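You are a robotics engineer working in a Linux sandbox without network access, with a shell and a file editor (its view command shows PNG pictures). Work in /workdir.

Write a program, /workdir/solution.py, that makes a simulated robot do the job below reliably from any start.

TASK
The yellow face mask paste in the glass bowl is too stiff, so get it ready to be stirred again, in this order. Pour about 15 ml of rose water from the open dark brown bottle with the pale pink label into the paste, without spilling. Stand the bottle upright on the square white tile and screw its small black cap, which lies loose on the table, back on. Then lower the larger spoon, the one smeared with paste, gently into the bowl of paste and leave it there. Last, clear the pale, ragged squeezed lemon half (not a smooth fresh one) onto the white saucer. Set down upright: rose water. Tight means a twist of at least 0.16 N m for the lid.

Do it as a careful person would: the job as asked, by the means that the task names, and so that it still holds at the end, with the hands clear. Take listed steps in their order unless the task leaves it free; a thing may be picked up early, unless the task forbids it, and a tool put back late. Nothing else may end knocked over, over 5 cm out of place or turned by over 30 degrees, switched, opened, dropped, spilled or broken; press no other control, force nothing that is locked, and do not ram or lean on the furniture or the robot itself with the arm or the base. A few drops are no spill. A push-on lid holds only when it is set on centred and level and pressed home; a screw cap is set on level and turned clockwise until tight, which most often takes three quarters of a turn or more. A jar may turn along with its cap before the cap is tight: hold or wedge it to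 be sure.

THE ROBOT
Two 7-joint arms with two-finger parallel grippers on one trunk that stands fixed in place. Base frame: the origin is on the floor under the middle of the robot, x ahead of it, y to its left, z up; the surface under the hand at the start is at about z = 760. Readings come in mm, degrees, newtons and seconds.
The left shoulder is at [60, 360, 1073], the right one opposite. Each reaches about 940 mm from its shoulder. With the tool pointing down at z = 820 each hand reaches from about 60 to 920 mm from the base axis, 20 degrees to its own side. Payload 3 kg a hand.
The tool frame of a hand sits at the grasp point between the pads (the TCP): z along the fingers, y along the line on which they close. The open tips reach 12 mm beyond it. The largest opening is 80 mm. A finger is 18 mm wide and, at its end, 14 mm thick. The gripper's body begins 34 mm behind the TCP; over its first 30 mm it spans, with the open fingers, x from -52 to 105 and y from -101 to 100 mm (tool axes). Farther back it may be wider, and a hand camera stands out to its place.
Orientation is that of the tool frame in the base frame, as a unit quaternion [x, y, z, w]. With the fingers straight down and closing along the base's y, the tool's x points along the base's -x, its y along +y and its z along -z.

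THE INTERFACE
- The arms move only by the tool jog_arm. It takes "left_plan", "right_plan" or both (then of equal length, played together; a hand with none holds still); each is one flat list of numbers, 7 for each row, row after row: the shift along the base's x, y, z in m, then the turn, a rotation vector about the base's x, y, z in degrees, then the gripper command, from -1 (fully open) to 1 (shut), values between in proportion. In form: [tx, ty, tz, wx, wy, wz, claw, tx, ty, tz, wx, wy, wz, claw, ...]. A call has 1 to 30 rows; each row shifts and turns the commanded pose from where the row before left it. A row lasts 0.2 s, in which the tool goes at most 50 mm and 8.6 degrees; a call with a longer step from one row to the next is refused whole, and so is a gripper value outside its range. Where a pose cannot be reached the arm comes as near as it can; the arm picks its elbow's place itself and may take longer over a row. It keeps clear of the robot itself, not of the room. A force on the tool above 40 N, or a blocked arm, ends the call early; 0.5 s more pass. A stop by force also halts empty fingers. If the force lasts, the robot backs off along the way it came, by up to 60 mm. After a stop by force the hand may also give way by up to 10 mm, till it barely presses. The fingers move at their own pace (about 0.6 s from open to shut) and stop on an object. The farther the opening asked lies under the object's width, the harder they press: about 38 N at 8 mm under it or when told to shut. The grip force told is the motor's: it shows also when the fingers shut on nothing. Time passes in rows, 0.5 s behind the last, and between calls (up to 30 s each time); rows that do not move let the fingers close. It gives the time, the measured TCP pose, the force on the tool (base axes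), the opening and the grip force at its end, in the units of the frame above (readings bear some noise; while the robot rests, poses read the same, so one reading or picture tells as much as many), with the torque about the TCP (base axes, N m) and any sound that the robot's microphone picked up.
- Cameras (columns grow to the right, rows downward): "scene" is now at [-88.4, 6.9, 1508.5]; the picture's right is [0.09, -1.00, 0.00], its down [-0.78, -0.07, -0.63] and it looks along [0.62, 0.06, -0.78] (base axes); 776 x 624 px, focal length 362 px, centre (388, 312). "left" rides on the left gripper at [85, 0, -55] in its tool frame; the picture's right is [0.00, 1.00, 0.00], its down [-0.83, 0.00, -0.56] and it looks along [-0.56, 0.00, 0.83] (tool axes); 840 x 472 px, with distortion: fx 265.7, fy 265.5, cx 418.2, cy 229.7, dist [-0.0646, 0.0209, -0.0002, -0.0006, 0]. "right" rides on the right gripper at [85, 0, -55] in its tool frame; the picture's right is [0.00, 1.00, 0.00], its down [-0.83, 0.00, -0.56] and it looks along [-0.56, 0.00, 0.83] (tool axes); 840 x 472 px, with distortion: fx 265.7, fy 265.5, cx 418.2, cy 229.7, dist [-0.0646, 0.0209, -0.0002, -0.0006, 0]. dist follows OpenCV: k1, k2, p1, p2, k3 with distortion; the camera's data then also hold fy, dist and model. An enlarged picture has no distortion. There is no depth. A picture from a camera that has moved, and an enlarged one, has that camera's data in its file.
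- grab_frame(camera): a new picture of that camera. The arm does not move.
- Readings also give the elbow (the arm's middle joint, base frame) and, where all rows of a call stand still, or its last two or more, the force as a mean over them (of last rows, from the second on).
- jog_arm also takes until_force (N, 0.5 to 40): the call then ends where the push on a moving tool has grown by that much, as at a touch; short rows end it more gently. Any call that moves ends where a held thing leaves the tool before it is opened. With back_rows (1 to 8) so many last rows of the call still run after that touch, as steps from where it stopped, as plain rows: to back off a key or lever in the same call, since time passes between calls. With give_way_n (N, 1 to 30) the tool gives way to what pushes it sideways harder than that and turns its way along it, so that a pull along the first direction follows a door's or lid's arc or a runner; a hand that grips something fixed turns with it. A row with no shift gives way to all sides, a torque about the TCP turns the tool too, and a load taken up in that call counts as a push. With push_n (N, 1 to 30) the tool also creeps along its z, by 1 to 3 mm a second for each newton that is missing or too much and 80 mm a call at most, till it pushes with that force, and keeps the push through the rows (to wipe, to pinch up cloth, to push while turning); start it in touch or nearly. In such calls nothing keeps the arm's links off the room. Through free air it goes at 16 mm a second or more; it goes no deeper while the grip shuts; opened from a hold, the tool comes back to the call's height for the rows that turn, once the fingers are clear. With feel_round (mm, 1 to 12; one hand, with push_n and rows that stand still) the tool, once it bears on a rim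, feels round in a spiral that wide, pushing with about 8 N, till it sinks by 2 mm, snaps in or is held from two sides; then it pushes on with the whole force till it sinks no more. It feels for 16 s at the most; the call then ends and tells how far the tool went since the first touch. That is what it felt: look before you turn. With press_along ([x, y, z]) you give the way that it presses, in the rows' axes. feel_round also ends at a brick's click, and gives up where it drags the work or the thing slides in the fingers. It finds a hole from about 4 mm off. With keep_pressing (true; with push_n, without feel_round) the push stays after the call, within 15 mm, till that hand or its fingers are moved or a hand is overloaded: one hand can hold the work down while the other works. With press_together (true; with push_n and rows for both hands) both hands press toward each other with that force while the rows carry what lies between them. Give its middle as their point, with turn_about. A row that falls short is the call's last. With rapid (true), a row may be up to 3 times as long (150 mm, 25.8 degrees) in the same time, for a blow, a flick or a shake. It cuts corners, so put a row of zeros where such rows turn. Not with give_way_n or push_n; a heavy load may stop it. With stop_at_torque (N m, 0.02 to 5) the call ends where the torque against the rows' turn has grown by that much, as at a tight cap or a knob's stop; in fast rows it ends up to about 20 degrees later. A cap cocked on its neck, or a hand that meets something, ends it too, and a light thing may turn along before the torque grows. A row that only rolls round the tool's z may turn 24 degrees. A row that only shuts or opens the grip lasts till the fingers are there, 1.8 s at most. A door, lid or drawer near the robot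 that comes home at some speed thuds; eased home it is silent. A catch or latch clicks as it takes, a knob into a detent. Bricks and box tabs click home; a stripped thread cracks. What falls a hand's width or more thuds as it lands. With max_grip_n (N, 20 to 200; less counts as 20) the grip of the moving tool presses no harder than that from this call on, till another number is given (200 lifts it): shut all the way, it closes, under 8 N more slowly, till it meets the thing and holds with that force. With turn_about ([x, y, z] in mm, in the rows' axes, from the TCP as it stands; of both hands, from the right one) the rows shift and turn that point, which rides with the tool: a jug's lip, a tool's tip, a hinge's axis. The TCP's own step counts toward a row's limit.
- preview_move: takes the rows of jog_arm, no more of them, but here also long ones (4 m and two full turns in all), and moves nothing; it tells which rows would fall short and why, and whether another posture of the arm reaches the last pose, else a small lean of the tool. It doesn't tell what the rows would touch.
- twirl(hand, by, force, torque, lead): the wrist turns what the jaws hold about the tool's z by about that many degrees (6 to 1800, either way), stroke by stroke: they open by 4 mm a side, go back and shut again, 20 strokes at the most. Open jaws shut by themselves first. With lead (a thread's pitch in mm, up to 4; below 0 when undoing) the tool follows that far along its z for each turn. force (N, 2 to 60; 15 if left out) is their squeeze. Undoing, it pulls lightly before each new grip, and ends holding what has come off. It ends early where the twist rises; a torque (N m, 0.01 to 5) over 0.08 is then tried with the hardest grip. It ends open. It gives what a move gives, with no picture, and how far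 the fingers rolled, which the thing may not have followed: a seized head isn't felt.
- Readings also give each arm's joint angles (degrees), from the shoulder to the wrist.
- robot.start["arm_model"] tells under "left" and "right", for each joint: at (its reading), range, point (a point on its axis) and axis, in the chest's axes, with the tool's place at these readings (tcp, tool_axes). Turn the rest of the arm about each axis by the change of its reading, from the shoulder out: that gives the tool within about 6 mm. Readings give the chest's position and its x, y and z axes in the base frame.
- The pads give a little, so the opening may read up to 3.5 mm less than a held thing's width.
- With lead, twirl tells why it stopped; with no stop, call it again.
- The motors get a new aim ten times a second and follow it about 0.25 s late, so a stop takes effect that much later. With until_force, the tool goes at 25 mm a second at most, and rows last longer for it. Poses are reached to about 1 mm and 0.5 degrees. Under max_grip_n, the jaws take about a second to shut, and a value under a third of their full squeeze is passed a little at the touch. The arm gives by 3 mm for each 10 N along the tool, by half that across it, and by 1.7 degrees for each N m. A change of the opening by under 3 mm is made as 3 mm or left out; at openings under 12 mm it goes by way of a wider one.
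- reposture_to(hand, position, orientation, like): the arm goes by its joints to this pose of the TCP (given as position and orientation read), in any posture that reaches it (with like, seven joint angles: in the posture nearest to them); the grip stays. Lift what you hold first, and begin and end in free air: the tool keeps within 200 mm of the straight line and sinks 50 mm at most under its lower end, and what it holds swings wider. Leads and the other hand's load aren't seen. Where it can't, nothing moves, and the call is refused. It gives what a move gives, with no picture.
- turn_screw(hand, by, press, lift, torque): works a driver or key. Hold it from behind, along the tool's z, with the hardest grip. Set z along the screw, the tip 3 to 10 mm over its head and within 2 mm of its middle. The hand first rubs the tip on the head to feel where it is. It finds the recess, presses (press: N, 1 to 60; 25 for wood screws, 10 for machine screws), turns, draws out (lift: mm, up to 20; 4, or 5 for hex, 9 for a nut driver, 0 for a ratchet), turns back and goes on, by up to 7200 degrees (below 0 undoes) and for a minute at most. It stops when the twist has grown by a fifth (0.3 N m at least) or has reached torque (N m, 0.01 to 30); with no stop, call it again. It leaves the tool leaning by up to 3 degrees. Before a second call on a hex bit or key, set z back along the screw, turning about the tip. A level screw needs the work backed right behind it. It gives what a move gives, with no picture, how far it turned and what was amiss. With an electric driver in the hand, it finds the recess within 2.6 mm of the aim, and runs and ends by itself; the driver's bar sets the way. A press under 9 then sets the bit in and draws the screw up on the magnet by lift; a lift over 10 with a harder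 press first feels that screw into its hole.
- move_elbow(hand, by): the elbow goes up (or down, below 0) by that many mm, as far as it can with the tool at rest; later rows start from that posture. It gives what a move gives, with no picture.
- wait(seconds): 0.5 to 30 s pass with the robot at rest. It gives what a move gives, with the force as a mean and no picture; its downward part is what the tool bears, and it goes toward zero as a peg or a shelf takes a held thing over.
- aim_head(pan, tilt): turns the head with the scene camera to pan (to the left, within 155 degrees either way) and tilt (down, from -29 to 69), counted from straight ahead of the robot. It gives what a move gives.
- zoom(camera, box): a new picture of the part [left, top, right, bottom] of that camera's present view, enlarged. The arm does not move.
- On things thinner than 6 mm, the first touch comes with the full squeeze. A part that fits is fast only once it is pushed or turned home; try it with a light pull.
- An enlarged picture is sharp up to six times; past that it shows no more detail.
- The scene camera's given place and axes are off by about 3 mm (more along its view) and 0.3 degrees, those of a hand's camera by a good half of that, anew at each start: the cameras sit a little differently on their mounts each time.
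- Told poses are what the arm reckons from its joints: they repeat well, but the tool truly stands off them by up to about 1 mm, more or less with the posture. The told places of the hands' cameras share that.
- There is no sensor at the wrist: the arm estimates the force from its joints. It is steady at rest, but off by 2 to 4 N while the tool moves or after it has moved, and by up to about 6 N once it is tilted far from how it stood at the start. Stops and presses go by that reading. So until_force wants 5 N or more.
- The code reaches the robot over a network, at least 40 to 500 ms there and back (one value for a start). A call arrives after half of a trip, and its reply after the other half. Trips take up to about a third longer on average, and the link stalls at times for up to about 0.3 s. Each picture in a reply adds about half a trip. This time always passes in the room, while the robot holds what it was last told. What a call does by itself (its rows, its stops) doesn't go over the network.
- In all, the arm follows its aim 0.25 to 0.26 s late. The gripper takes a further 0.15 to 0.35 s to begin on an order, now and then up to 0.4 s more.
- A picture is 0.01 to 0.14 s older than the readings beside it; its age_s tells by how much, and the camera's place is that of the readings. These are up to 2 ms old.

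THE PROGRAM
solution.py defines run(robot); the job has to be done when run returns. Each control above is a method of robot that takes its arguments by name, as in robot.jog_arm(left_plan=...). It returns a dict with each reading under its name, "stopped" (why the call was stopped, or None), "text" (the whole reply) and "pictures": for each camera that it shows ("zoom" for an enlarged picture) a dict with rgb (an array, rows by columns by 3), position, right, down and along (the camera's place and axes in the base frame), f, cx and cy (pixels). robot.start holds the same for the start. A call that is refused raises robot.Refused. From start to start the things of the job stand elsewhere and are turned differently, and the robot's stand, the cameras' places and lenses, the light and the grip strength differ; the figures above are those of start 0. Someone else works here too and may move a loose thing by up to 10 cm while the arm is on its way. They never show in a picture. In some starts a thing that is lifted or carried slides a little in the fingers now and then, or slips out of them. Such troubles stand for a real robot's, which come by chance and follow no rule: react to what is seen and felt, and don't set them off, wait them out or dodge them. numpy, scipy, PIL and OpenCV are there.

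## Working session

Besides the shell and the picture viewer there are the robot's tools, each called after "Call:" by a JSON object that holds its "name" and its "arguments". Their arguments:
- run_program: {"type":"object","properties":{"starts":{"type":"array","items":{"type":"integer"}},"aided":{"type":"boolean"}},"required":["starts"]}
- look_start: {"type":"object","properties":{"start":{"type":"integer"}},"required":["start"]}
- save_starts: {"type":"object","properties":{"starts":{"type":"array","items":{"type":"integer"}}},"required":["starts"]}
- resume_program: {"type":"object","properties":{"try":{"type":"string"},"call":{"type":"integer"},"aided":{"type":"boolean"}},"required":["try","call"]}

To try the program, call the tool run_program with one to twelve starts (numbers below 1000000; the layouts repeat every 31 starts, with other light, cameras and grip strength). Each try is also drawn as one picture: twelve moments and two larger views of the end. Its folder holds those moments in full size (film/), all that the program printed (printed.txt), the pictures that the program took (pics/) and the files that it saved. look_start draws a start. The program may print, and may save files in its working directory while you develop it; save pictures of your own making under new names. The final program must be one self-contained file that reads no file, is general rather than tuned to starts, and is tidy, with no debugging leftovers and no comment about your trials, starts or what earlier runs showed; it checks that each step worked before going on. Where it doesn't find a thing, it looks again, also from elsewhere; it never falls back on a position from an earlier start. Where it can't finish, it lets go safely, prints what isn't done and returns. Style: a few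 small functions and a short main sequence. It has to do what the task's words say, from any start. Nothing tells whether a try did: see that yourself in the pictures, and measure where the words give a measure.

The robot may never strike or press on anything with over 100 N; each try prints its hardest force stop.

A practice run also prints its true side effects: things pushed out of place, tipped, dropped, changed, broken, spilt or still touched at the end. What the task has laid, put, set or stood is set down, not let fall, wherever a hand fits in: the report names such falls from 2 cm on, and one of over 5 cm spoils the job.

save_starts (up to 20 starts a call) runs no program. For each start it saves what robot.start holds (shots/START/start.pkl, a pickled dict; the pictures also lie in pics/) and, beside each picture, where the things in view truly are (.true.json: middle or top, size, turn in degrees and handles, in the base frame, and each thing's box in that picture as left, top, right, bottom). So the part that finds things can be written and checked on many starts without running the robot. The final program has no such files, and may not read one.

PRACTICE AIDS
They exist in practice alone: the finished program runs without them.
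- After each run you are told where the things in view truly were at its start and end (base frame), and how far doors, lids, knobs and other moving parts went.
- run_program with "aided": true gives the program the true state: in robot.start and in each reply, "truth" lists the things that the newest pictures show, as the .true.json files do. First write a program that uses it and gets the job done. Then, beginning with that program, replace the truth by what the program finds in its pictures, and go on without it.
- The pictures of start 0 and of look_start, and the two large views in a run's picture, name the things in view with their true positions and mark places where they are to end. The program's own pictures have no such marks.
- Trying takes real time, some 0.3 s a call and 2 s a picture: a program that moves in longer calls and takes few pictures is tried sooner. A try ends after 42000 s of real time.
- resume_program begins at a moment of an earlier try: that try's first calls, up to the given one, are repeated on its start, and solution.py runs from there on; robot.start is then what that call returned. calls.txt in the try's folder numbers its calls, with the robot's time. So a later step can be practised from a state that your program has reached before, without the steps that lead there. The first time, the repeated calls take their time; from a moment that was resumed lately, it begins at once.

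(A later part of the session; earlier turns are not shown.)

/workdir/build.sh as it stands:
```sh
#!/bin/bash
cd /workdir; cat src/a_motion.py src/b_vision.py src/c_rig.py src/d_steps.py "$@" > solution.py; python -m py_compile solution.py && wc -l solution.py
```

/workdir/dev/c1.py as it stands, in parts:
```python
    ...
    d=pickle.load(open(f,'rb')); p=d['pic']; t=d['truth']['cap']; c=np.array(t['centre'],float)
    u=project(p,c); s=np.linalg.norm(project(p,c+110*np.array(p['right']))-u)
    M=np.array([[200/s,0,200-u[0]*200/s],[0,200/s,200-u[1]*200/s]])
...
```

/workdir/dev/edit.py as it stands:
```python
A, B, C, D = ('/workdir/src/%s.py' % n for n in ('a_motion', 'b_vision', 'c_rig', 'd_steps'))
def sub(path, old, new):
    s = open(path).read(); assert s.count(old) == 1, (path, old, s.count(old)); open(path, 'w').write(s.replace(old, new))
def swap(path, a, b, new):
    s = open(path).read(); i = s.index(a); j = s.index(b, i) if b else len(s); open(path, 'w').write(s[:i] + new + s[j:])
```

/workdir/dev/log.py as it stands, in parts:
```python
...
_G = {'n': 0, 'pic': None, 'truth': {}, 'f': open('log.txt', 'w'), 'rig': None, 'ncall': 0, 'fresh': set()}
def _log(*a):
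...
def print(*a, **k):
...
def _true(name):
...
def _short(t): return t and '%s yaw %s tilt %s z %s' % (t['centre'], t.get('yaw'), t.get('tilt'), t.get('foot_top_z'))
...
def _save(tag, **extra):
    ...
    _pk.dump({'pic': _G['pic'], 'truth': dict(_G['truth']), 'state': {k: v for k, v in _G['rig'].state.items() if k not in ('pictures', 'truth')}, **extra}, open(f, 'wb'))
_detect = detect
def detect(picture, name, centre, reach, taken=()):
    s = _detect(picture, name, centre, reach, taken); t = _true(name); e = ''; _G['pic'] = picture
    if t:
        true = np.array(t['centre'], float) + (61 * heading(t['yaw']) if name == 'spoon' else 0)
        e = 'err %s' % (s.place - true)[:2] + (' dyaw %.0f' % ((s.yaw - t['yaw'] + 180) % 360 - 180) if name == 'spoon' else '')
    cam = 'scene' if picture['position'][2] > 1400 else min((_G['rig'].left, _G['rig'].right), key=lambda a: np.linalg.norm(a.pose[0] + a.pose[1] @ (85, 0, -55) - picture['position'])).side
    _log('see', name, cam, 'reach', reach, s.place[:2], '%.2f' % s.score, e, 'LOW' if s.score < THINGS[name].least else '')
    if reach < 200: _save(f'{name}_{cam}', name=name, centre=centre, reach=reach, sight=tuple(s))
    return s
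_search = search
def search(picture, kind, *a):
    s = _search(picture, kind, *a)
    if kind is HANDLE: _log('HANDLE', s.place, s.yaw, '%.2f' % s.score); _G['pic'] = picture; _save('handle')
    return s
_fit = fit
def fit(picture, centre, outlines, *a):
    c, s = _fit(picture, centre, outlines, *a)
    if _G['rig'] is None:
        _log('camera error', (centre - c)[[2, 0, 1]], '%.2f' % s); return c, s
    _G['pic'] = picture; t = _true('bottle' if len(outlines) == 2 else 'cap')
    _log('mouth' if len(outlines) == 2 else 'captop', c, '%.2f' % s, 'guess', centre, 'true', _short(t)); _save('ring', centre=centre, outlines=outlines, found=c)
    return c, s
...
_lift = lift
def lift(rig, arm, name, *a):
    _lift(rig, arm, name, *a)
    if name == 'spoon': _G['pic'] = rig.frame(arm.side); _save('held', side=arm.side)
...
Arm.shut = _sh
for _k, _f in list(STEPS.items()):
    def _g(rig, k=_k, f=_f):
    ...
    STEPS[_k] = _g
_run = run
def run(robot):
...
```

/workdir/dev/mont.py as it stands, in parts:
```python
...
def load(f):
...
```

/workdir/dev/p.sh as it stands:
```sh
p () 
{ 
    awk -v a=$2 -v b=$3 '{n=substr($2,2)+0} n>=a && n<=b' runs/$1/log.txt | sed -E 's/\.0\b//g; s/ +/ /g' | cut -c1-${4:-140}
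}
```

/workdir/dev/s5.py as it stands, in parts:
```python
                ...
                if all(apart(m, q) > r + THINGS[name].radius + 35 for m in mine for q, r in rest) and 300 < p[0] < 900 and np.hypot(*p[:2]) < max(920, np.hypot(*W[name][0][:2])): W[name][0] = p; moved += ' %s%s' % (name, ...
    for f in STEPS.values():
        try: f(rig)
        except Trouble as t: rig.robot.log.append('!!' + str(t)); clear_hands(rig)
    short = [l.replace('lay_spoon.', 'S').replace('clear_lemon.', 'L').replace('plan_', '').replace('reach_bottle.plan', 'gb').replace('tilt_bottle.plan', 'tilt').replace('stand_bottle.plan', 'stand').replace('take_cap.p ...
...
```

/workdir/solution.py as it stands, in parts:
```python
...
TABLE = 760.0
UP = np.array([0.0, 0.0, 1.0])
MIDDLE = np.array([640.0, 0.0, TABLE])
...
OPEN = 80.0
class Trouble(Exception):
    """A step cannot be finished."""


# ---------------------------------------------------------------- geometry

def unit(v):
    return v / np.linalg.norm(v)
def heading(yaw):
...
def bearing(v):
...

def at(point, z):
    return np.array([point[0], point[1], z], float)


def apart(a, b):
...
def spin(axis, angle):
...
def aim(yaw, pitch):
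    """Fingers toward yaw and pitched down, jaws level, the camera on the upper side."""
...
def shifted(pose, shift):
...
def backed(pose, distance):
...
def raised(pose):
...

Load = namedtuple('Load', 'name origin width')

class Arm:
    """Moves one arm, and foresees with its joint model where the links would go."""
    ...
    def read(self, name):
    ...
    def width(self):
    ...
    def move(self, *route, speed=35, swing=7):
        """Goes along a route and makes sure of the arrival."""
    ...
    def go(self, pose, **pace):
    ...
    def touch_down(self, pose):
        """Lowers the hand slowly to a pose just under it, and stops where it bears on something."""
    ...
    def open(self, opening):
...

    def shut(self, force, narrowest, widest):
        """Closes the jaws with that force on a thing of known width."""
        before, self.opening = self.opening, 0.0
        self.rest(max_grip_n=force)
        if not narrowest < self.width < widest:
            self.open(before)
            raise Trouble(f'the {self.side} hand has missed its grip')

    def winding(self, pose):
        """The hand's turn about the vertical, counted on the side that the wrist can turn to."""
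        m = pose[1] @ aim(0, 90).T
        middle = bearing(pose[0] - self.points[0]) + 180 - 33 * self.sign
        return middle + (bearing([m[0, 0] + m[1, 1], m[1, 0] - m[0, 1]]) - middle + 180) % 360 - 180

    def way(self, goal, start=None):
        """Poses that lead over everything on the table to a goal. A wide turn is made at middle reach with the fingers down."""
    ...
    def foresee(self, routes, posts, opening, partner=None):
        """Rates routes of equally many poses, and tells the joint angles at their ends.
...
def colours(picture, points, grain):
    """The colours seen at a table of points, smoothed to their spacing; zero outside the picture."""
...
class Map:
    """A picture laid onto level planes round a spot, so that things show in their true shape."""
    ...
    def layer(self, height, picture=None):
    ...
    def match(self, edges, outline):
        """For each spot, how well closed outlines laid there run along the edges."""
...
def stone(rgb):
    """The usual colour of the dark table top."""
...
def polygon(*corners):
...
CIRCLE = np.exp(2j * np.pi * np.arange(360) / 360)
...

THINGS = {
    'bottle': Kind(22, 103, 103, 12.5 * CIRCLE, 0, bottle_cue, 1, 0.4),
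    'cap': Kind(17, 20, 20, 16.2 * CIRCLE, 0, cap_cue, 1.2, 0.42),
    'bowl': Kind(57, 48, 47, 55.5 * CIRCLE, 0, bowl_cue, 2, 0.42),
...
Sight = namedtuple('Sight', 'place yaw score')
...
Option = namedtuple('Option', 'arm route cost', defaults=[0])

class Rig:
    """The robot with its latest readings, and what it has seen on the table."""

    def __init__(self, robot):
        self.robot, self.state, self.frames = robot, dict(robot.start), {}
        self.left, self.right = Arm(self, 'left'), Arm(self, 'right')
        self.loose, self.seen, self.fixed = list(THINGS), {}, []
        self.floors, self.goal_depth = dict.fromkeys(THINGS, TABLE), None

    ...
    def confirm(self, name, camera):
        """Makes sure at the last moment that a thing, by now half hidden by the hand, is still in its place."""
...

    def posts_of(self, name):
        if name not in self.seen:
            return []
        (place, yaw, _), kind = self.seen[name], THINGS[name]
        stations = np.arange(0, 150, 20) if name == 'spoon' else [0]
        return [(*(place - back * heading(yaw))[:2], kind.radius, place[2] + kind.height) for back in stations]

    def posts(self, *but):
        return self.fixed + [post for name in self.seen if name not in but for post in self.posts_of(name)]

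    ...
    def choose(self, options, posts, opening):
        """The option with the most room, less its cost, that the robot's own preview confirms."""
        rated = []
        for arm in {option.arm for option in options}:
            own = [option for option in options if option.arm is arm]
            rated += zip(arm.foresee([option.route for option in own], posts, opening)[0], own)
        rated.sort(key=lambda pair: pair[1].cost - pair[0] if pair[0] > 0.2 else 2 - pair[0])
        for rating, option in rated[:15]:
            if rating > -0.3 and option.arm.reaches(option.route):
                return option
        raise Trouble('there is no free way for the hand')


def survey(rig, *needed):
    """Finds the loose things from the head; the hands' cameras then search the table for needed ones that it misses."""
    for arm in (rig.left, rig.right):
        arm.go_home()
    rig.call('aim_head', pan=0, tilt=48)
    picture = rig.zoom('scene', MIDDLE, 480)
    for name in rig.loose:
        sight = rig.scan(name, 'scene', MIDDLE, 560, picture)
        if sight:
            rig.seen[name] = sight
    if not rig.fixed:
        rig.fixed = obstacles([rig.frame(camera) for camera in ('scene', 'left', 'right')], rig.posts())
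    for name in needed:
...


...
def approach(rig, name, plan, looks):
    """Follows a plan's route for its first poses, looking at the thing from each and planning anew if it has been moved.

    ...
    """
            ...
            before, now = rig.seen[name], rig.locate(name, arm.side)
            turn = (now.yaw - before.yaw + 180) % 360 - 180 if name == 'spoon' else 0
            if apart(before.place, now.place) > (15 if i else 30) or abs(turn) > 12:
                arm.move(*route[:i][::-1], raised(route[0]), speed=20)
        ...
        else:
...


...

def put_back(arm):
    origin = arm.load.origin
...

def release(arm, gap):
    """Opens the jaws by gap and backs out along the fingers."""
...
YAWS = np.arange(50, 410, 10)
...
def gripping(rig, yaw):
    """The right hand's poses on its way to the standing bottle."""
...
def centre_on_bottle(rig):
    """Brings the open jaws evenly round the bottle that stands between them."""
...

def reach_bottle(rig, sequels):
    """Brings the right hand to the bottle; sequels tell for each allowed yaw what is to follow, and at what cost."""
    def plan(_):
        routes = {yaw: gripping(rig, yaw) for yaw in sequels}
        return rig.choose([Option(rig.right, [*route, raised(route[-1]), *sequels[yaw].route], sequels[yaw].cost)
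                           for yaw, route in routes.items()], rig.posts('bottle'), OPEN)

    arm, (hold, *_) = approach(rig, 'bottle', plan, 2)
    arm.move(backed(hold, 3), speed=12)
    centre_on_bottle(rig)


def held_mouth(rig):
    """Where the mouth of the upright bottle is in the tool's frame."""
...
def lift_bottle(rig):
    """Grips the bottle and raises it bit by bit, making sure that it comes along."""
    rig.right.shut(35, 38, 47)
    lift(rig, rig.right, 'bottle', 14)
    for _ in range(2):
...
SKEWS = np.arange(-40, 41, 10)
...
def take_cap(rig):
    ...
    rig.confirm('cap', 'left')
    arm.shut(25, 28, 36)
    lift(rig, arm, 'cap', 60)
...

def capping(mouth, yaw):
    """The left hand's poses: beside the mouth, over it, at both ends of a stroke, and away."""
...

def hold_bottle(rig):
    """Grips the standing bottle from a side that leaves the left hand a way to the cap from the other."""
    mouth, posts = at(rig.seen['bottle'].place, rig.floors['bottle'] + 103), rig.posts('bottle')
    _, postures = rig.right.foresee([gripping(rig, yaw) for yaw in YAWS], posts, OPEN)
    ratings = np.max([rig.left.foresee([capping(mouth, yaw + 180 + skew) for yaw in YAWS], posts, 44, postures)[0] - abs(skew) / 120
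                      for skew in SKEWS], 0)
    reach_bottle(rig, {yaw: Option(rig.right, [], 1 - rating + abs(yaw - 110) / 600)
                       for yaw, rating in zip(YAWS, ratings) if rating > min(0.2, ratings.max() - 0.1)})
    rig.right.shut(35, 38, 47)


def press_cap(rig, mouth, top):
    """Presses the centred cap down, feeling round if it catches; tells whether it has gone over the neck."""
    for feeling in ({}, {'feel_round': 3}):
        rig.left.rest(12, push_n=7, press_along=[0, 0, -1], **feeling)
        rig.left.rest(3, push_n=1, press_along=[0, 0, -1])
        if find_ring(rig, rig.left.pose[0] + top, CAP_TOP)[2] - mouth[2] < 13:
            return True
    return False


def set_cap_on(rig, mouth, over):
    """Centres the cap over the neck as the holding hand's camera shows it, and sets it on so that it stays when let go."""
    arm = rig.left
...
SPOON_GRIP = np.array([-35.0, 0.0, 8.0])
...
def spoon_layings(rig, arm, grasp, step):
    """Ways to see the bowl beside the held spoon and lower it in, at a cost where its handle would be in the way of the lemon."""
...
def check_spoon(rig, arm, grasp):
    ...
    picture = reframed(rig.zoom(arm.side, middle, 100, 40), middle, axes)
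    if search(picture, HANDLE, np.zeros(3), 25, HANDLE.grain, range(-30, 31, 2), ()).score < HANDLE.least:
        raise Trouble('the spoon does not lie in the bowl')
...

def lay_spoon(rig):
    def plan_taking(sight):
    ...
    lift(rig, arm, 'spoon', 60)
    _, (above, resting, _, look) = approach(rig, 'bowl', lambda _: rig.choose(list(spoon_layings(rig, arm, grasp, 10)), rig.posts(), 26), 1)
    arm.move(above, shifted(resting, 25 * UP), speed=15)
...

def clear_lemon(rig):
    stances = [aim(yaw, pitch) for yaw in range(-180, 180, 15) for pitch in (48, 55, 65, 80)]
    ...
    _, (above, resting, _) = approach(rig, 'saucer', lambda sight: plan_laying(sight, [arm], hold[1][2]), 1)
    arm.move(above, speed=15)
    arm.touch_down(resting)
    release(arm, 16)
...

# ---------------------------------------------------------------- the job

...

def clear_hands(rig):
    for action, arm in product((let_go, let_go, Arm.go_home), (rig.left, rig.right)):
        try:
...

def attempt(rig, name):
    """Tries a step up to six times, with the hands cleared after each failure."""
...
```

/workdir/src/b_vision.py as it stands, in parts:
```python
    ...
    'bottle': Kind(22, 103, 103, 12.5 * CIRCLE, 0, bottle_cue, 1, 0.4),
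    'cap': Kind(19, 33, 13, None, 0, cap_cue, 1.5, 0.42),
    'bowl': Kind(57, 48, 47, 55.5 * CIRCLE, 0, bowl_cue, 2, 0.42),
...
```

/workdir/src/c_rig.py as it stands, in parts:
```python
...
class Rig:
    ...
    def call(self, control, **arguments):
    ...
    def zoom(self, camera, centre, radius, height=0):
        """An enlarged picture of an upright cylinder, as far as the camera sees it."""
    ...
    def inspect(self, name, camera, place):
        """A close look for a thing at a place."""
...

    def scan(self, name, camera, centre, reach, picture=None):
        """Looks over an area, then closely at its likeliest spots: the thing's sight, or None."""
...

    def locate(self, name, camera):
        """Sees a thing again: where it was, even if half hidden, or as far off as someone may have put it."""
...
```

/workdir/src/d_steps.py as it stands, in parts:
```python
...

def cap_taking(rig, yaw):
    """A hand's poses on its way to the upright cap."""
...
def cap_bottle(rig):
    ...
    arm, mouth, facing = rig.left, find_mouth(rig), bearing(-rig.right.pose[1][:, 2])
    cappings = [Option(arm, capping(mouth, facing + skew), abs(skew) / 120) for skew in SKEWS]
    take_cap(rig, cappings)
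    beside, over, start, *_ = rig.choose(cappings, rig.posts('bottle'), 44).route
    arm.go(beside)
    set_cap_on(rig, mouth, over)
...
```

```bash
cat /tmp/bash_jobs.1000/145b9ddf72b0/stdout /tmp/bash_jobs.1000/145b9ddf72b0/stderr | cut -c1-170 | awk '/^ /{if(c++<6)print; next}{c=0; print}'
```

```text
('scene', 0) 52 score 0.71..0.81..0.83 err 0.36..5.58..9.79 ratio 0.75..0.79..0.94 up-side 0.10..0.19..0.28
('left', 0) 51 score 0.50..0.62..0.72 err 0.28..1.52..4.99 ratio 0.80..0.83..0.91 up-side 0.14..0.25..0.34
('scene', 'false') 31 score 0.29..0.54..0.64 err 82.69..400.88..509.13 ratio 0.36..1.12..3.98 up-side -0.28..-0.17..-0.06
      [0.48, 82.79, 0.36, 90.0, -0.09, -180.0] 022_start33/243_cap_scene
      [0.5, 464.55, 1.12, 90.0, -0.18, 120.0] 022_start33/244_cap_scene
      [0.46, 509.07, 0.8, 90.0, -0.19, -48.0] 022_start33/245_cap_scene
      [0.49, 82.69, 0.36, 90.0, -0.09, -180.0] 022_start33/293_cap_scene
      [0.5, 464.5, 1.13, 90.0, -0.17, 120.0] 022_start33/294_cap_scene
      [0.45, 509.13, 0.82, 90.0, -0.18, -48.0] 022_start33/295_cap_scene
('right', 'false') 29 score 0.20..0.38..0.48 err 51.85..127.03..376.91 ratio 0.58..0.93..1.48 up-side -0.24..-0.08..0.07
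      [0.44, 52.28, 0.6, 90.0, -0.01, 0.0] 022_start33/254_cap_right
      [0.47, 126.73, 1.39, 90.0, -0.24, 168.0] 022_start33/255_cap_right
      [0.43, 376.84, 1.33, 90.0, -0.12, -18.0] 022_start33/268_cap_right
      [0.46, 54.67, 0.58, 90.0, -0.05, 0.0] 022_start33/304_cap_right
      [0.48, 127.03, 1.48, 90.0, -0.24, 168.0] 022_start33/305_cap_right
      [0.43, 376.91, 1.32, 90.0, -0.11, -18.0] 022_start33/319_cap_right
('left', 'false') 62 score 0.15..0.34..0.63 err 170.55..359.27..563.63 ratio 0.52..0.89..4.49 up-side -0.36..-0.11..0.04
      [0.48, 360.09, 0.98, 90.0, -0.19, -162.0] 022_start33/276_cap_left
      [0.54, 419.29, 1.27, 90.0, -0.32, 12.0] 022_start33/287_cap_left
      [0.63, 448.7, 1.45, 90.0, -0.36, -144.0] 022_start33/336_cap_left
      [0.54, 419.64, 1.27, 90.0, -0.35, 12.0] 022_start33/387_cap_left
      [0.51, 322.53, 4.49, 90.0, -0.17, -162.0] 022_start33/388_cap_left
      [0.51, 355.79, 1.39, 90.0, -0.24, 132.0] 026_start66/180_cap_left
('end', 90) 1 score 0.70..0.70..0.70 err 1.62..1.62..1.62 ratio 0.06..0.06..0.06 up-side -0.20..-0.20..-0.20
      [0.7, 1.62, 0.06, 90.0, -0.2, 126.0] 026_start66/225_end
('end', 180) 1 score 0.73..0.73..0.73 err 4.88..4.88..4.88 ratio 0.04..0.04..0.04 up-side 0.15..0.15..0.15

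real	13m13.286s
user	12m4.945s
sys	0m54.143s
```

```bash
cd /workdir && cat > /tmp/e.py <<'E'
exec(open('/workdir/dev/edit.py').read())
swap(B, "def search(", "def fit(picture", '''def search(picture, kind, centre, reach, grain, yaws, taken=(), outline=None):
    """The best place and turn for a kind of thing within reach of centre, outside the taken posts. A function may give the outline for each yaw."""
    view = Map(picture, centre, reach + kind.extent + 25, grain)
    cue = kind.cue(view) * (np.abs(view.spots - complex(*centre[:2])) <= reach)
    for x, y, radius, _ in taken:
        cue *= np.abs(view.spots - complex(x, y)) > radius
    edges, best = view.edges(kind.level), Sight(centre, 0, -1)
    for yaw in yaws:
        lines = outline(yaw) if outline else kind.turned(yaw)
        score = cue if lines is None else cue * view.match(edges, lines)
        if score.max() > best.score:
            peak = view.spots.flat[score.argmax()]
            weight = np.maximum(score - 0.85 * score.max() + 1e-9, 0) * (np.abs(view.spots - peak) < 4 * grain)
            spot = (view.spots * weight).sum() / weight.sum()
            best = Sight(np.array([spot.real, spot.imag, centre[2]]), yaw, float(score.max()))
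    return best


def detect(picture, name, centre, reach, taken=()):
    """Searches coarsely, then finely round the best find."""
    kind = THINGS[name]
    rough = search(picture, kind, centre, reach, kind.grain, np.arange(0, kind.symmetry + 1, 4), taken)
    yaws = rough.yaw + np.arange(-3, 4) if kind.symmetry else [0]
    return search(picture, kind, rough.place, 4 * kind.grain, kind.grain / 2, yaws, taken)


def cap_face(picture, place, yaw):
    """The rim of the cap's end that faces the camera, and that end's normal. The cap lies along yaw, or stands if that is None."""
    middle, axis = (place + 10 * UP, UP) if yaw is None else (place + 16.5 * UP, heading(yaw))
    eye = picture['position'] - middle
    axis = np.copysign(1, axis @ eye) * axis
    across = unit(np.cross(eye, axis))
    return middle + 10 * axis + 16.2 * (np.outer(CIRCLE.real, across) + np.outer(CIRCLE.imag, np.cross(axis, across)))[::10], axis


def detect_cap(picture, place):
    """Tells also whether the cap stands as it should (tilt 0), lies with its black hollow toward yaw (90) or is upside down (180)."""
    def outline(yaw):
        rim, axis = cap_face(picture, place, yaw)
        rays = np.vstack([rim, rim[0], rim[:19] - 20 * axis, rim[18:]]) - picture['position']
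        eye = picture['position'] - place - kind.level * UP
        return polygon(*(eye - rays * eye[2] / rays[:, 2:]) @ (1, 1j, 0))

    kind = THINGS['cap']._replace(cue=black_cue)
    for reach in (25, 5):
        place, yaw, score, _ = search(picture, kind, place, reach, 0.7, [None, *range(0, 180, 5)], outline=outline)
    rim, axis = cap_face(picture, place, yaw)
    shade = np.median(colours(picture, np.linspace(rim.mean(0), rim, 12)[:8], 1))
    hollow = axis if shade < 0.4 * stone(Map(picture, place, 50, 2).layer(0)).mean() else -axis
    return Sight(place, bearing(hollow), score, round(90 + 90 * hollow[2]))


''')
sub(B, '''

THINGS = {''', '''
    def turned(self, yaw):
        return None if self.outline is None else self.outline * np.exp(1j * np.radians(yaw))


THINGS = {''')
sub(A, '''    """A step cannot be finished."""
''', '''    """A step cannot be finished."""


class Blocked(Trouble):
    """No hand has a free way to do what is asked."""
''')
sub(A, "'name origin width'", "'name sight origin width'")
sub(A, "def at(point", '''def wrapped(angle):
    return (angle + 180) % 360 - 180


def at(point''')
sub(A, "middle + (bearing([m[0, 0] + m[1, 1], m[1, 0] - m[0, 1]]) - middle + 180) % 360 - 180", "middle + wrapped(bearing([m[0, 0] + m[1, 1], m[1, 0] - m[0, 1]]) - middle)")
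sub(C, "raise Trouble('there is no free way for the hand')", "raise Blocked('there is no free way for the hand')")
swap(C, "    def posts_of(self", "    def posts(self", '''    def posts_of(self, name):
        return footprint(name, self.seen[name]) if name in self.seen else []

''')
sub(C, "class Rig:", '''def footprint(name, sight):
    """Posts (x, y, radius, top) that cover a thing."""
    stations, kind = np.arange(0, 150, 20) if name == 'spoon' else [0], THINGS[name]
    return [(*(sight.place - back * heading(sight.yaw))[:2], kind.radius, sight.place[2] + kind.height) for back in stations]


class Rig:''')
sub(C, '''        if sight:
            rig.seen[name] = sight
    if not rig.fixed''', '''        if sight and not (name in rig.seen and apart(sight.place, rig.seen[name].place) < 12):
            rig.seen[name] = sight
    if not rig.fixed''')
sub(C, '''            turn = (now.yaw - before.yaw + 180) % 360 - 180 if name == 'spoon' else 0
            if apart(before.place, now.place) > (15 if i else 30) or abs(turn) > 12:''', '''            turn = wrapped(now.yaw - before.yaw) if name == 'spoon' or now.tilt == 90 else 0
            if apart(before.place, now.place) > (15 if i else 30) or abs(turn) > 12 or now.tilt != before.tilt:''')

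swap(D, "def lift(", "def put_back", '''Grip = namedtuple('Grip', 'looks opening force narrowest widest')
GRIPS = {'bottle': Grip(2, 80, 35, 38, 47), 'cap': Grip(2, 60, 25, 28, 36), 'spoon': Grip(1, 40, 25, 5, 14), 'lemon': Grip(2, 80, 20, 25, 66)}


def lift(rig, arm, name, height):
    """Grips and raises a thing, and remembers where it can be put back."""
    arm.shut(GRIPS[name])
    arm.load = Load(name, rig.seen.pop(name), arm.pose, arm.width)
    arm.move(shifted(arm.pose, height * UP), speed=10)


def reach(rig, name, options):
    """Brings open jaws round a thing by the best of the options for its sight. Their routes have the hold as their third pose."""
    def plan(sight):
        option = rig.choose(list(options(sight)), rig.posts(name), grip.opening)
        option.arm.opening = grip.opening
        return option._replace(route=option.route[:3])

    grip = GRIPS[name]
    arm, rest = approach(rig, name, plan, grip.looks)
    arm.move(*rest, speed=10)
    return arm


def pick(rig, name, options):
    arm = reach(rig, name, options)
    rig.confirm(name, arm.side)
    lift(rig, arm, name, 60)
    return arm


''')
swap(A, "    def shut(self", "    def winding", '''    def shut(self, grip):
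        """Closes the jaws on a thing of known width."""
        before, self.opening = self.opening, 0.0
        self.rest(max_grip_n=grip.force)
        if not grip.narrowest < self.width < grip.widest:
            self.open(before)
            raise Trouble(f'the {self.side} hand has missed its grip')

''')
swap(D, "def reach_bottle", "def held_mouth", '''def reach_bottle(rig, sequels):
    """Brings the right hand to the bottle; sequels tell for each allowed yaw what is to follow, and at what cost."""
    def options(_):
        for yaw, (arm, sequel, cost) in sequels.items():
            route = gripping(rig, yaw)
            yield Option(arm, [*route, raised(route[-1]), *sequel], cost)

    reach(rig, 'bottle', options)
    centre_on_bottle(rig)


''')
sub(D, '''    rig.right.shut(35, 38, 47)
    lift(rig, rig.right, 'bottle', 14)''', '''    lift(rig, rig.right, 'bottle', 14)''')
swap(D, "def cap_taking", "def capping", '''def cap_taking(sight, yaw, pitch=40):
    hold = sight.place + 17 * UP, aim(yaw, pitch)
    return [shifted(backed(hold, 110), 70 * UP), backed(hold, 60), hold]


''')
swap(D, "def hold_bottle", "def press_cap", '''def hold_bottle(rig):
    """Grips the standing bottle from a side that leaves the left hand a way to the cap, and with it to the neck."""
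    mouth, posts = at(rig.seen['bottle'].place, rig.floors['bottle'] + 103), rig.posts('bottle')
    ratings, postures = rig.right.foresee([gripping(rig, yaw) for yaw in YAWS], posts, OPEN)
    to_neck = [rig.left.foresee([capping(mouth, yaw + 180 + skew) for yaw in YAWS], posts, 44, postures)[0] - abs(skew) / 200 for skew in SKEWS]
    to_cap = [rig.left.foresee([cap_taking(upright_cap(rig), yaw)] * len(YAWS), rig.posts('cap'), 60, postures)[0] for yaw in YAWS[::2]]
    ratings = np.min([ratings, np.max(to_neck, 0), np.max(to_cap, 0)], 0)
    reach_bottle(rig, {yaw: Option(rig.right, [], 1 - rating + abs(yaw - 110) / 600) for yaw, rating in zip(YAWS, ratings) if rating > 0})
    rig.right.shut(GRIPS['bottle'])


def take_cap(rig, cappings):
    """Picks the cap up with the left hand, turned if possible as it will be at the neck, so that the way there is short and level."""
    def options(_):
        for yaw, (arm, route, cost) in product(YAWS, cappings):
            taking = cap_taking(upright_cap(rig), yaw)
            turn = abs(arm.winding(taking[-1]) - arm.winding(route[0]))
            yield Option(arm, taking + arm.way(route[0], taking[-1]) + [shifted(pose, 30 * UP) for pose in route[2:4]], cost + turn / 400)

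    pick(rig, 'cap', options)


''')
sub(D, "def cap_taking", '''def upright_cap(rig):
    if rig.seen['cap'].tilt:
        raise Blocked('the cap does not lie with its opening down')
    return rig.seen['cap']


def cap_taking''')
s=open(D).read().replace("arm.shut(25, 28, 36)", "arm.shut(GRIPS['cap'])"); open(D,'w').write(s)
sub(D, '''    cappings = [Option(arm, capping(mouth, facing + skew), abs(skew) / 120) for skew in SKEWS]
    take_cap(rig, cappings)
''', '''    cappings = [Option(arm, capping(mouth, facing + skew), abs(skew) / 120) for skew in SKEWS]
    ratings, _ = arm.foresee([option.route for option in cappings], rig.posts('bottle'), 44)
    take_cap(rig, [option._replace(cost=option.cost - rating) for option, rating in zip(cappings, ratings)])
''')
swap(D, "def lay_spoon", "    _, (above, resting, _, look)", '''def spoon_takings(sight):
    axes = spin(UP, sight.yaw)
    for pitch, flip in product((45, 52, 60, 80, 100, 115), (0, 180)):
        hold = sight.place + axes @ (SPOON_GRIP + (-61, 0, 7)), axes @ aim(0, pitch) @ spin(UP, flip)
        yield [backed(shifted(hold, 30 * axes[:, 0]), 125), shifted(hold, 40 * UP), hold], abs(pitch - 75) / 150


def lay_spoon(rig):
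    def options(sight):
        for arm, (taking, cost) in product(rig.arms, spoon_takings(sight)):
            for _, route, crowding in spoon_layings(rig, arm, spin(UP, -sight.yaw) @ taking[-1][1], 20):
                yield Option(arm, taking + arm.way(route[0], taking[-1]) + route[1:-1], cost + crowding)

    survey(rig, 'spoon', 'bowl')
    rig.left.go(shifted(rig.left.home, (-80, 220, 30)))
    arm = pick(rig, 'spoon', options)
    grasp = spin(UP, -arm.load.sight.yaw) @ arm.load.origin[1]
''')
swap(D, "def clear_lemon", "    arm.move(above, speed=15)\n    arm.touch_down(resting)", '''STANCES = [aim(yaw, pitch) for yaw in range(-180, 180, 15) for pitch in (48, 55, 65, 80)]


def lemon_takings(sight, upward=-UP):
    """The upward direction in the tool's frame tells the preferred pitch."""
    for rotation in STANCES:
        hold = sight.place + 17 * UP, rotation
        yield [backed(hold, 140), backed(hold, 60), hold], np.linalg.norm(rotation[2] - upward)


def lemon_laying(rig, arms, upward):
    options = []
    for arm, rotation in product(arms, STANCES):
        pose = at(rig.seen['saucer'].place - 20 * rotation[:, 2], TABLE + 22), rotation
        options.append(Option(arm, [backed(pose, 110), shifted(pose, 40 * UP), pose, backed(pose, 75)], np.linalg.norm(rotation[2] - upward)))
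    return rig.choose(options, rig.posts('lemon', 'saucer'), 66)


def clear_lemon(rig):
    def options(sight):
        arm, (laying, *_), _ = lemon_laying(rig, rig.arms, aim(0, 80)[2])
        return [Option(arm, taking + arm.way(laying, taking[-1]), cost) for taking, cost in lemon_takings(sight, laying[1][2])]

    survey(rig, 'lemon', 'saucer')
    arm = pick(rig, 'lemon', options)
    _, (above, resting, _) = approach(rig, 'saucer', lambda _: lemon_laying(rig, [arm], arm.load.origin[1][2]), 1)
''')
swap(D, "# ---------------------------------------------------------------- the job", "def clear_hands", '''# ---------------------------------------------------------------- things that lie awkwardly

def righting(sight, rotation):
    """By how much the hand that holds a fallen cap has to pitch, as far as it can, to tip the opening downward."""
    pitch = np.degrees(np.arctan2(-rotation[2, 2], rotation[2, 0]))
    forward = rotation[:, 0] @ heading(sight.yaw) > 0 if sight.tilt == 90 else pitch < 80
    return (116 if forward else 42) - pitch if sight.tilt else 0


def cap_takings(sight):
    for yaw, pitch in product((sight.yaw, sight.yaw + 180) if sight.tilt == 90 else YAWS[::2], (42, 55, 80, 103, 116)):
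        yield cap_taking(sight, yaw, pitch), pitch / 1000 - abs(righting(sight, aim(yaw, pitch))) / 30


def relay(rig, name):
    """Lays a thing on a free spot that both hands reach, pointing ahead; a fallen cap is tipped over on the way."""
    survey(rig, name)
    takings = {'cap': cap_takings, 'spoon': spoon_takings, 'lemon': lemon_takings}[name]
    arm = pick(rig, name, lambda sight: [Option(arm, *taking) for arm, taking in product(rig.arms, takings(sight))])
    _, sight, (position, rotation), _ = arm.load
    hold, posts, options = (position, spin(rotation[:, 1], -righting(sight, rotation)) @ rotation), rig.posts(), []
    for x, y, turn in product(range(500, 701, 50), range(-150, 151, 50), range(0, 360, 30)):
        laid = sight._replace(place=np.array([x, y, TABLE]), yaw=sight.yaw + turn)
        gap = min(apart(own, post) - own[2] - post[2] for own, post in product(footprint(name, laid), posts))
        if gap > 15:
            pose = turned(shifted(hold, laid.place - sight.place), spin(UP, turn), laid.place)
            cost = abs(wrapped(laid.yaw)) / 360 + apart(pose[0], (550, 0)) / 500 - min(gap, 80) / 80
            options.append(Option(arm, [shifted(pose, 40 * UP), pose, backed(pose, 75)], cost))
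    above, pose, _ = rig.choose(options, posts, GRIPS[name].opening).route
    arm.go(above)
    arm.touch_down(shifted(pose, 2 * UP))
    release(arm, 20)


# ---------------------------------------------------------------- the job

Step = namedtuple('Step', 'name action movable')
STEPS = [
    Step('pour the rose water', pour, None),
    Step('stand the bottle on the tile', stand_bottle, None),
    Step('screw the cap on', cap_bottle, 'cap'),
    Step('lay the spoon in the bowl', lay_spoon, 'spoon'),
    Step('clear the lemon onto the saucer', clear_lemon, 'lemon'),
]


''')
swap(D, "def attempt", None, '''def attempt(rig, step):
    """Tries a step up to eight times. After a failure the hands are cleared, and a thing that could not be got at is laid anew."""
    awkward = None
    for _ in range(8):
        try:
            if awkward:
                relay(rig, awkward)
            step.action(rig)
            return True
        except (Trouble, rig.robot.Refused) as trouble:
            print(f'Trying to {step.name}: {trouble}')
            awkward = step.movable if isinstance(trouble, Blocked) else None
            clear_hands(rig)
    return False


def run(robot):
    rig, remaining = Rig(robot), list(STEPS)
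    while remaining and attempt(rig, remaining[0]):
        del remaining[0]
    clear_hands(rig)
    print('Not done: ' + '; '.join(step.name for step in remaining) if remaining else 'Done.')
''')
sub(D, "(let_go, let_go, Arm.go_home), (rig.left, rig.right))", "(let_go, let_go, Arm.go_home), rig.arms)")
sub(D, "range(-30, 31, 2), ())", "range(-30, 31, 2))")
sub(C, "self.left, self.right = Arm(self, 'left'), Arm(self, 'right')", "self.arms = self.left, self.right = Arm(self, 'left'), Arm(self, 'right')")
sub(C, "for arm in (rig.left, rig.right):", "for arm in rig.arms:")
L='/workdir/dev/log.py'
swap(L, "for _k, _f in", "_run = run", '''for _i, _s in enumerate(STEPS):
    def _g(rig, k=_s.name, f=_s.action):
        _log('==== STEP', k); f(rig); _log('==== done', k)
    STEPS[_i] = _s._replace(action=_g)
_dc = detect_cap
def detect_cap(picture, place):
    s = _dc(picture, place); t = _true('cap'); _G['pic'] = picture; cam = _cam(picture)
    _log('see cap', cam, 'reach 25', s.place[:2], '%.2f' % s.score, t and 'err %s' % (s.place - t['centre'])[:2], 'tilt', s.tilt, 'true', t and t['tilt'], 'yaw %.0f' % s.yaw)
    _save(f'cap_{cam}', name='cap', centre=place, reach=25, sight=tuple(s)); return s
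''')
sub(L, "    cam = 'scene' if picture['position'][2] > 1400 else min((_G['rig'].left, _G['rig'].right), key=lambda a: np.linalg.norm(a.pose[0] + a.pose[1] @ (85, 0, -55) - picture['position'])).side\n", "    cam = _cam(picture)\n")
sub(L, "_detect = detect\n", "def _cam(picture): return 'scene' if picture['position'][2] > 1400 else min(_G['rig'].arms, key=lambda a: np.linalg.norm(a.pose[0] + a.pose[1] @ (85, 0, -55) - picture['position'])).side\n_detect = detect\n")
sub(L, "if reach < 200: _save(f'{name}_{cam}'", "if reach < 200 or name == 'cap' and not taken: _save(f'{name}_{cam}' + 'big' * (reach > 25)")
sub(L, "def search(picture, kind, *a):\n    s = _search(picture, kind, *a)", "def search(picture, kind, *a, **k):\n    s = _search(picture, kind, *a, **k)")
sub('/workdir/dev/s5.py', "    for f in STEPS.values():\n        try: f(rig)\n        except Trouble as t: rig.robot.log.append('!!' + str(t)); clear_hands(rig)", "    for s in STEPS:\n        if not attempt(rig, s): rig.robot.log.append('!!FAILED')")
E
python /tmp/e.py; ./build.sh; python -m pyflakes solution.py; python dev/s5.py 3,7 1 | cut -c1-700
cat > dev/c3.py <<'E'
import pickle,sys,glob,time
for f in ('a_motion','b_vision'): exec(open(f'/workdir/src/{f}.py').read())
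for pat in sys.argv[1:]:
  for f in sorted(glob.glob(pat)):
    d=pickle.load(open(f,'rb')); t=d['truth'].get('cap')
    if not t or t['centre'][2]>790: continue
    taken=[]; o=[]
    for i in range(4):
        s=detect(d['pic'],'cap',MIDDLE,560,taken); taken.append((*s.place[:2],30,0)); c=detect_cap(d['pic'],s.place)
        o.append('%.2f/%.2f%s'%(s.score,c.score,'*' if apart(s.place,t['centre'])<25 else '@%d,%d'%tuple(s.place[:2])))
    print(f[5:-4],t['tilt'],*o,flush=True)
E
python dev/c3.py 'runs/02[2-9]*/*end.pkl' 'runs/03*/*end.pkl'
```

```text
1246 solution.py
3 reach.plan:r0.98 tilt:r0.92 yaw120/c0.0 tilt:r0.92 yaw120/c0.0 reach.plan:r0.97 reach.plan:l0.86 Slay:r0.98  bottle[ 349. -173.] bowl[705. -63.] tile[483. -99.]
7 reach.plan:r0.53 tilt:r0.60 yaw-30/c0.2 tilt:r0.54 yaw-30/c0.2 reach.plan:r0.97 reach.plan:l0.86 cap_bottle:l0.77 reach.plan:r0.62 Slay:r0.94  bottle[619. -89.] cap[529. -85.] spoon[463. 235.]
022_start35/168_end 0 0.62/0.56@831,-293 0.45/0.18@693,130 0.61/0.57* 0.37/0.36@706,-252
026_start66/225_end 90 0.66/0.55@663,-214 0.79/0.70* 0.34/0.21@686,133 0.15/0.29@503,333
026_start88/274_end 91 0.39/0.20@641,132 0.80/0.78@492,-137 0.40/0.43@527,-180 0.47/0.45@342,262
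029_start85/292_end 0 0.45/0.21@690,81 0.61/0.75* 0.38/0.39@790,-209 0.41/0.40@888,-178
030_start85/355_end 180 0.79/0.73* 0.75/0.58@675,-235 0.44/0.21@690,81 0.12/0.37@457,251
python3.13: No module named pyflakes
```

```bash
cd /workdir && cat > /tmp/e.py <<'E'
exec(open('/workdir/dev/edit.py').read())
swap(C, "    def scan(self", "    def locate", '''    def lookalikes(self, name, eye):
        """Posts over what could be taken for a thing: the paste in the bowl, or the bottle's neck as it appears against the table."""
        if name == 'cap' and 'bottle' in self.seen:
            foot = self.seen['bottle'].place
            return [(*(foot + (foot - eye) * z / max(eye[2] - foot[2] - z, 1))[:2], 26, 0) for z in range(0, 101, 10)]
        return self.posts_of('bowl') if name in ('lemon', 'spoon', 'empty bowl') else []

    def scan(self, name, camera, centre, reach, picture=None):
        """Looks over an area, then closely at its likeliest spots: the thing's sight, or None."""
        kind, best = THINGS[name], None
        picture = picture or self.zoom(camera, centre, reach + kind.extent, kind.height)
        taken = self.lookalikes(name, picture['position'])
        for _ in range(4):
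            guess = detect(picture, name, at(centre, self.floors[name]), reach, taken)
            sight = self.inspect(name, camera, guess.place) if guess.score > 0.1 else guess
            if sight.score > (best.score if best else kind.least):
                best = sight
            if sight.score > kind.least + 0.18:
                break
            taken.append((*guess.place[:2], max(kind.radius, 30), 0))
        return best

''')
sub(B, "cap_cue, 1.5, 0.42)", "cap_cue, 1.5, 0.45)")
E
python /tmp/e.py; cat > dev/topple.py <<'E'

_dc2 = detect_cap; PRETEND = [False]
def detect_cap(p, place):
    s = _dc2(p, place)
    if PRETEND[0]: s = s._replace(tilt=180) if s.tilt == 0 else s._replace(yaw=s.yaw + 180)
    return s
def _run(robot):
    rig = Rig(robot)
    for pretend in (True, True, False, False, False):
        PRETEND[0] = pretend; _log('==== RELAY', pretend)
        try:
            survey(rig, 'cap')
            if not pretend and rig.seen['cap'].tilt == 0: break
            relay(rig, 'cap')
        except Trouble as t: print(t); clear_hands(rig)
        rig.loose = ['cap']; rig.call('wait', seconds=2); _log('NOW', _short(_true('cap')))
E
./build.sh dev/log.py dev/topple.py
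```

```text
1398 solution.py
```

Call:
{"name": "run_program", "arguments": {"starts": [98], "aided": true}}

```text
start 98: the program ran to its end; ended at 290 s after 190 calls; force stops 0; side effects: none; picture: runs/031_start98/film.png
truly, at the start (base frame, mm): rose water bottle middle [651.0, -141.0, 811.0], turned -13.0 degrees; glass mixing bowl middle [822.0, -11.0, 784.0], turned 32.0 degrees; white test tile middle [342.0, -227.0, 763.0], turned 172.0 degrees; dessert spoon middle [511.0, 320.0, 767.0], turned 159.0 degrees; squeezed lemon half middle [568.0, 125.0, 775.0]; saucer middle [823.0, 281.0, 770.0], turned -54.0 degrees; lid middle [390.0, 10.0, 770.0], turned 90.0 degrees; teaspoon middle [435.0, -435.0, 767.0], turned 98.0 degrees; dial middle [415.0, 485.0, 808.0], turned to 0.0 degrees (shut 0.0, open 355.0); empty glass bowl middle [575.0, 475.0, 784.0], turned 90.0 degrees; fresh lemon half middle [735.0, -355.0, 774.0]; lid middle [305.0, -455.0, 841.0], turned 110.0 degrees; kitchen timer middle [415.0, 485.0, 777.0], turned 70.0 degrees; cornflour tub middle [305.0, -455.0, 801.0], turned 110.0 degrees; lemon juicer middle [560.0, -550.0, 797.0], turned 120.0 degrees; fresh lemon half middle [756.0, -445.0, 773.0]
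truly, at the end (base frame, mm): rose water bottle middle [651.0, -141.0, 811.0], turned -13.0 degrees; glass mixing bowl middle [822.0, -11.0, 784.0], turned 32.0 degrees; white test tile middle [342.0, -227.0, 763.0], turned 172.0 degrees; dessert spoon middle [511.0, 320.0, 767.0], turned 159.0 degrees; squeezed lemon half middle [568.0, 125.0, 775.0]; saucer middle [823.0, 281.0, 770.0], turned -54.0 degrees; lid middle [500.0, 2.0, 770.0], turned 15.0 degrees; dial middle [415.0, 485.0, 808.0], turned to 0.0 degrees (shut 0.0, open 355.0); kitchen timer middle [415.0, 485.0, 777.0], turned 70.0 degrees; lid middle [565.0, 600.0, 842.0], turned 90.0 degrees; teaspoon middle [435.0, -435.0, 767.0], turned 98.0 degrees; empty glass bowl middle [575.0, 475.0, 784.0], turned 90.0 degrees; small glass jar middle [565.0, 600.0, 803.0], turned 90.0 degrees; fresh lemon half middle [735.0, -355.0, 774.0]; kitchen scale middle [365.0, 635.0, 769.0], turned 90.0 degrees; kitchen scale tare button middle [451.0, 690.0, 779.0], slid to -0.0 (shut 0.0, open 2.0)
truly, parts that move: dial turns from 0 (shut) to 355 (open) degrees: 0 at the start, 0 to 0 on the way, 0 at the end; kitchen scale tare button slides from 0 (shut) to 2 (open) mm: -0 at the start, -0 to -0 on the way, -0 at the end
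```

```bash
cd /workdir && . dev/p.sh; p 031_start98 0 400 120 | grep -E "see cap|choose|NOW|!!|shut|heard" | sed -E 's/^ *[0-9.]+ //; s/reach 25//; s/see cap //; s/\[[^]]*\] ([0-9.]+) err/\1/'
```

```text
#8 scene reach 560 0.52 [-12.7 -1.2] 
#9 scene  0.78 [-1.7 -0.3] tilt 0 true 0 yaw -180
#27 scene reach 560 0.53 [-13.5 -1.2] 
#28 scene  0.77 [-1.7 -0.3] tilt 0 true 0 yaw -180
#41 choose 180 right rating 1.00 cost -2.42 yaw 110 pitch 42 0.8s
#44 right  0.58 [2. 0.4] tilt 0 true 0 yaw -180
#47 right  0.50 [ 1.7 -0.2] tilt 0 true 0 yaw -180
#50 right  0.51 [ 1.3 -0.1] tilt 0 true 0 yaw -180
#51 shut right 31.9 22.4
#53 choose 324 right rating 0.36 cost -0.69 yaw -70 pitch 116 1.6s
#59 NOW [491, -147, 776] yaw 21 tilt 90 z [758, 795]
#64 scene reach 560 0.65 [-1.2 2.3] 
#65 scene  0.80 [-1.7 -0.4] tilt 90 true 90 yaw 110
#68 scene reach 560 0.66 [-1.3 2.1] 
#69 scene  0.81 [-1.7 -0.5] tilt 90 true 90 yaw 110
#70 choose 20 right rating 1.00 cost -2.42 yaw -70 pitch 42 0.2s
#73 right  0.80 [-1.8 -2.1] tilt 90 true 90 yaw 110
#76 right  0.65 [-1. -1.6] tilt 90 true 90 yaw 110
#79 right  0.58 [-0.5 -0.9] tilt 90 true 90 yaw 110
#80 shut right 32.5 22.1
#82 choose 324 right rating 1.00 cost -0.87 yaw -10 pitch 116 1.3s
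#87 NOW [553, -49, 770] yaw 164 tilt 180 z [760, 780]
#93 scene reach 560 0.73 [-5.9 -0.1] 
#94 scene  0.84 [-1.8 -1.5] tilt 180 true 180 yaw 0
#97 scene reach 560 0.68 [-6.2 -0.3] 
#98 scene  0.84 [-1.8 -1.5] tilt 180 true 180 yaw 0
#99 choose 180 right rating 1.00 cost -2.42 yaw 270 pitch 42 0.9s
#102 right  0.76 [-1.1 0.1] tilt 0 true 180 yaw -180
#104 choose 180 right rating 1.00 cost 0.04 yaw 270 pitch 42 0.8s
#107 right  0.73 [-0.9 0.3] tilt 0 true 180 yaw -180
#110 right  0.65 [-1.2 -0.6] tilt 0 true 180 yaw -180
#113 right  0.61 [-0.6 -1.7] tilt 0 true 180 yaw -180
#114 shut right 31.6 22.1
#116 choose 324 right rating 1.00 cost -0.82 yaw 120 pitch 42 1.5s
#122 NOW [499, 1, 770] yaw 15 tilt 180 z [760, 780]
#127 scene reach 560 0.75 [-3.2 -0.2] 
#128 scene  0.88 [-1.5 -1.3] tilt 180 true 180 yaw 0
#131 scene reach 560 0.76 [-3.9 -0.8] 
#132 scene  0.88 [-1.6 -1.4] tilt 180 true 180 yaw 0
#133 choose 180 right rating 1.00 cost -2.42 yaw 110 pitch 42 0.8s
#136 right  0.74 [ 2.8 -2. ] tilt 0 true 180 yaw -180
#138 choose 180 right rating 1.00 cost 0.04 yaw 70 pitch 42 0.8s
#141 right  0.70 [ 1.5 -2.9] tilt 0 true 180 yaw -180
#144 right  0.66 [ 1.5 -3.9] tilt 0 true 180 yaw -180
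#147 right  0.65 [ 1.4 -1.4] tilt 180 true 180 yaw 0
#148 shut right 31.6 22.1
#150 choose 324 right rating 1.00 cost -0.40 yaw 70 pitch 42 1.6s
#155 NOW [499, 4, 770] yaw 15 tilt 180 z [760, 780]
#160 scene reach 560 0.78 [-6. -1.1] 
#161 scene  0.88 [-1.8 -1.3] tilt 180 true 180 yaw 0
#164 scene reach 560 0.76 [-8.5 -2.3] 
#165 scene  0.88 [-1.9 -1.3] tilt 180 true 180 yaw 0
#166 choose 180 right rating 1.00 cost -2.42 yaw 110 pitch 42 0.8s
#169 right  0.72 [ 1.9 -2.2] tilt 0 true 180 yaw -180
#171 choose 180 right rating 1.00 cost 0.04 yaw 70 pitch 42 0.8s
#174 right  0.68 [ 1.6 -2.9] tilt 0 true 180 yaw -180
#177 right  0.67 [ 1.2 -3.5] tilt 0 true 180 yaw -180
#180 right  0.68 [ 0.9 -1.5] tilt 0 true 180 yaw -180
#181 shut right 31.6 21.5
#183 choose 324 right rating 1.00 cost -0.40 yaw 70 pitch 42 1.6s
#188 NOW [500, 2, 770] yaw 15 tilt 180 z [760, 780]
```

```bash
cd /workdir && sed -i 's/c+110\*np/c+40*np/' dev/c1.py && cd runs/031_start98 && F="102_cap_right.pkl 144_cap_right.pkl 147_cap_right.pkl 047_cap_right.pkl 073_cap_right.pkl 079_cap_right.pkl" && cd ../.. && python dev/c1.py $(for f in $F; do echo runs/031_start98/$f; done) > /dev/null
```

```text
(no output)
```

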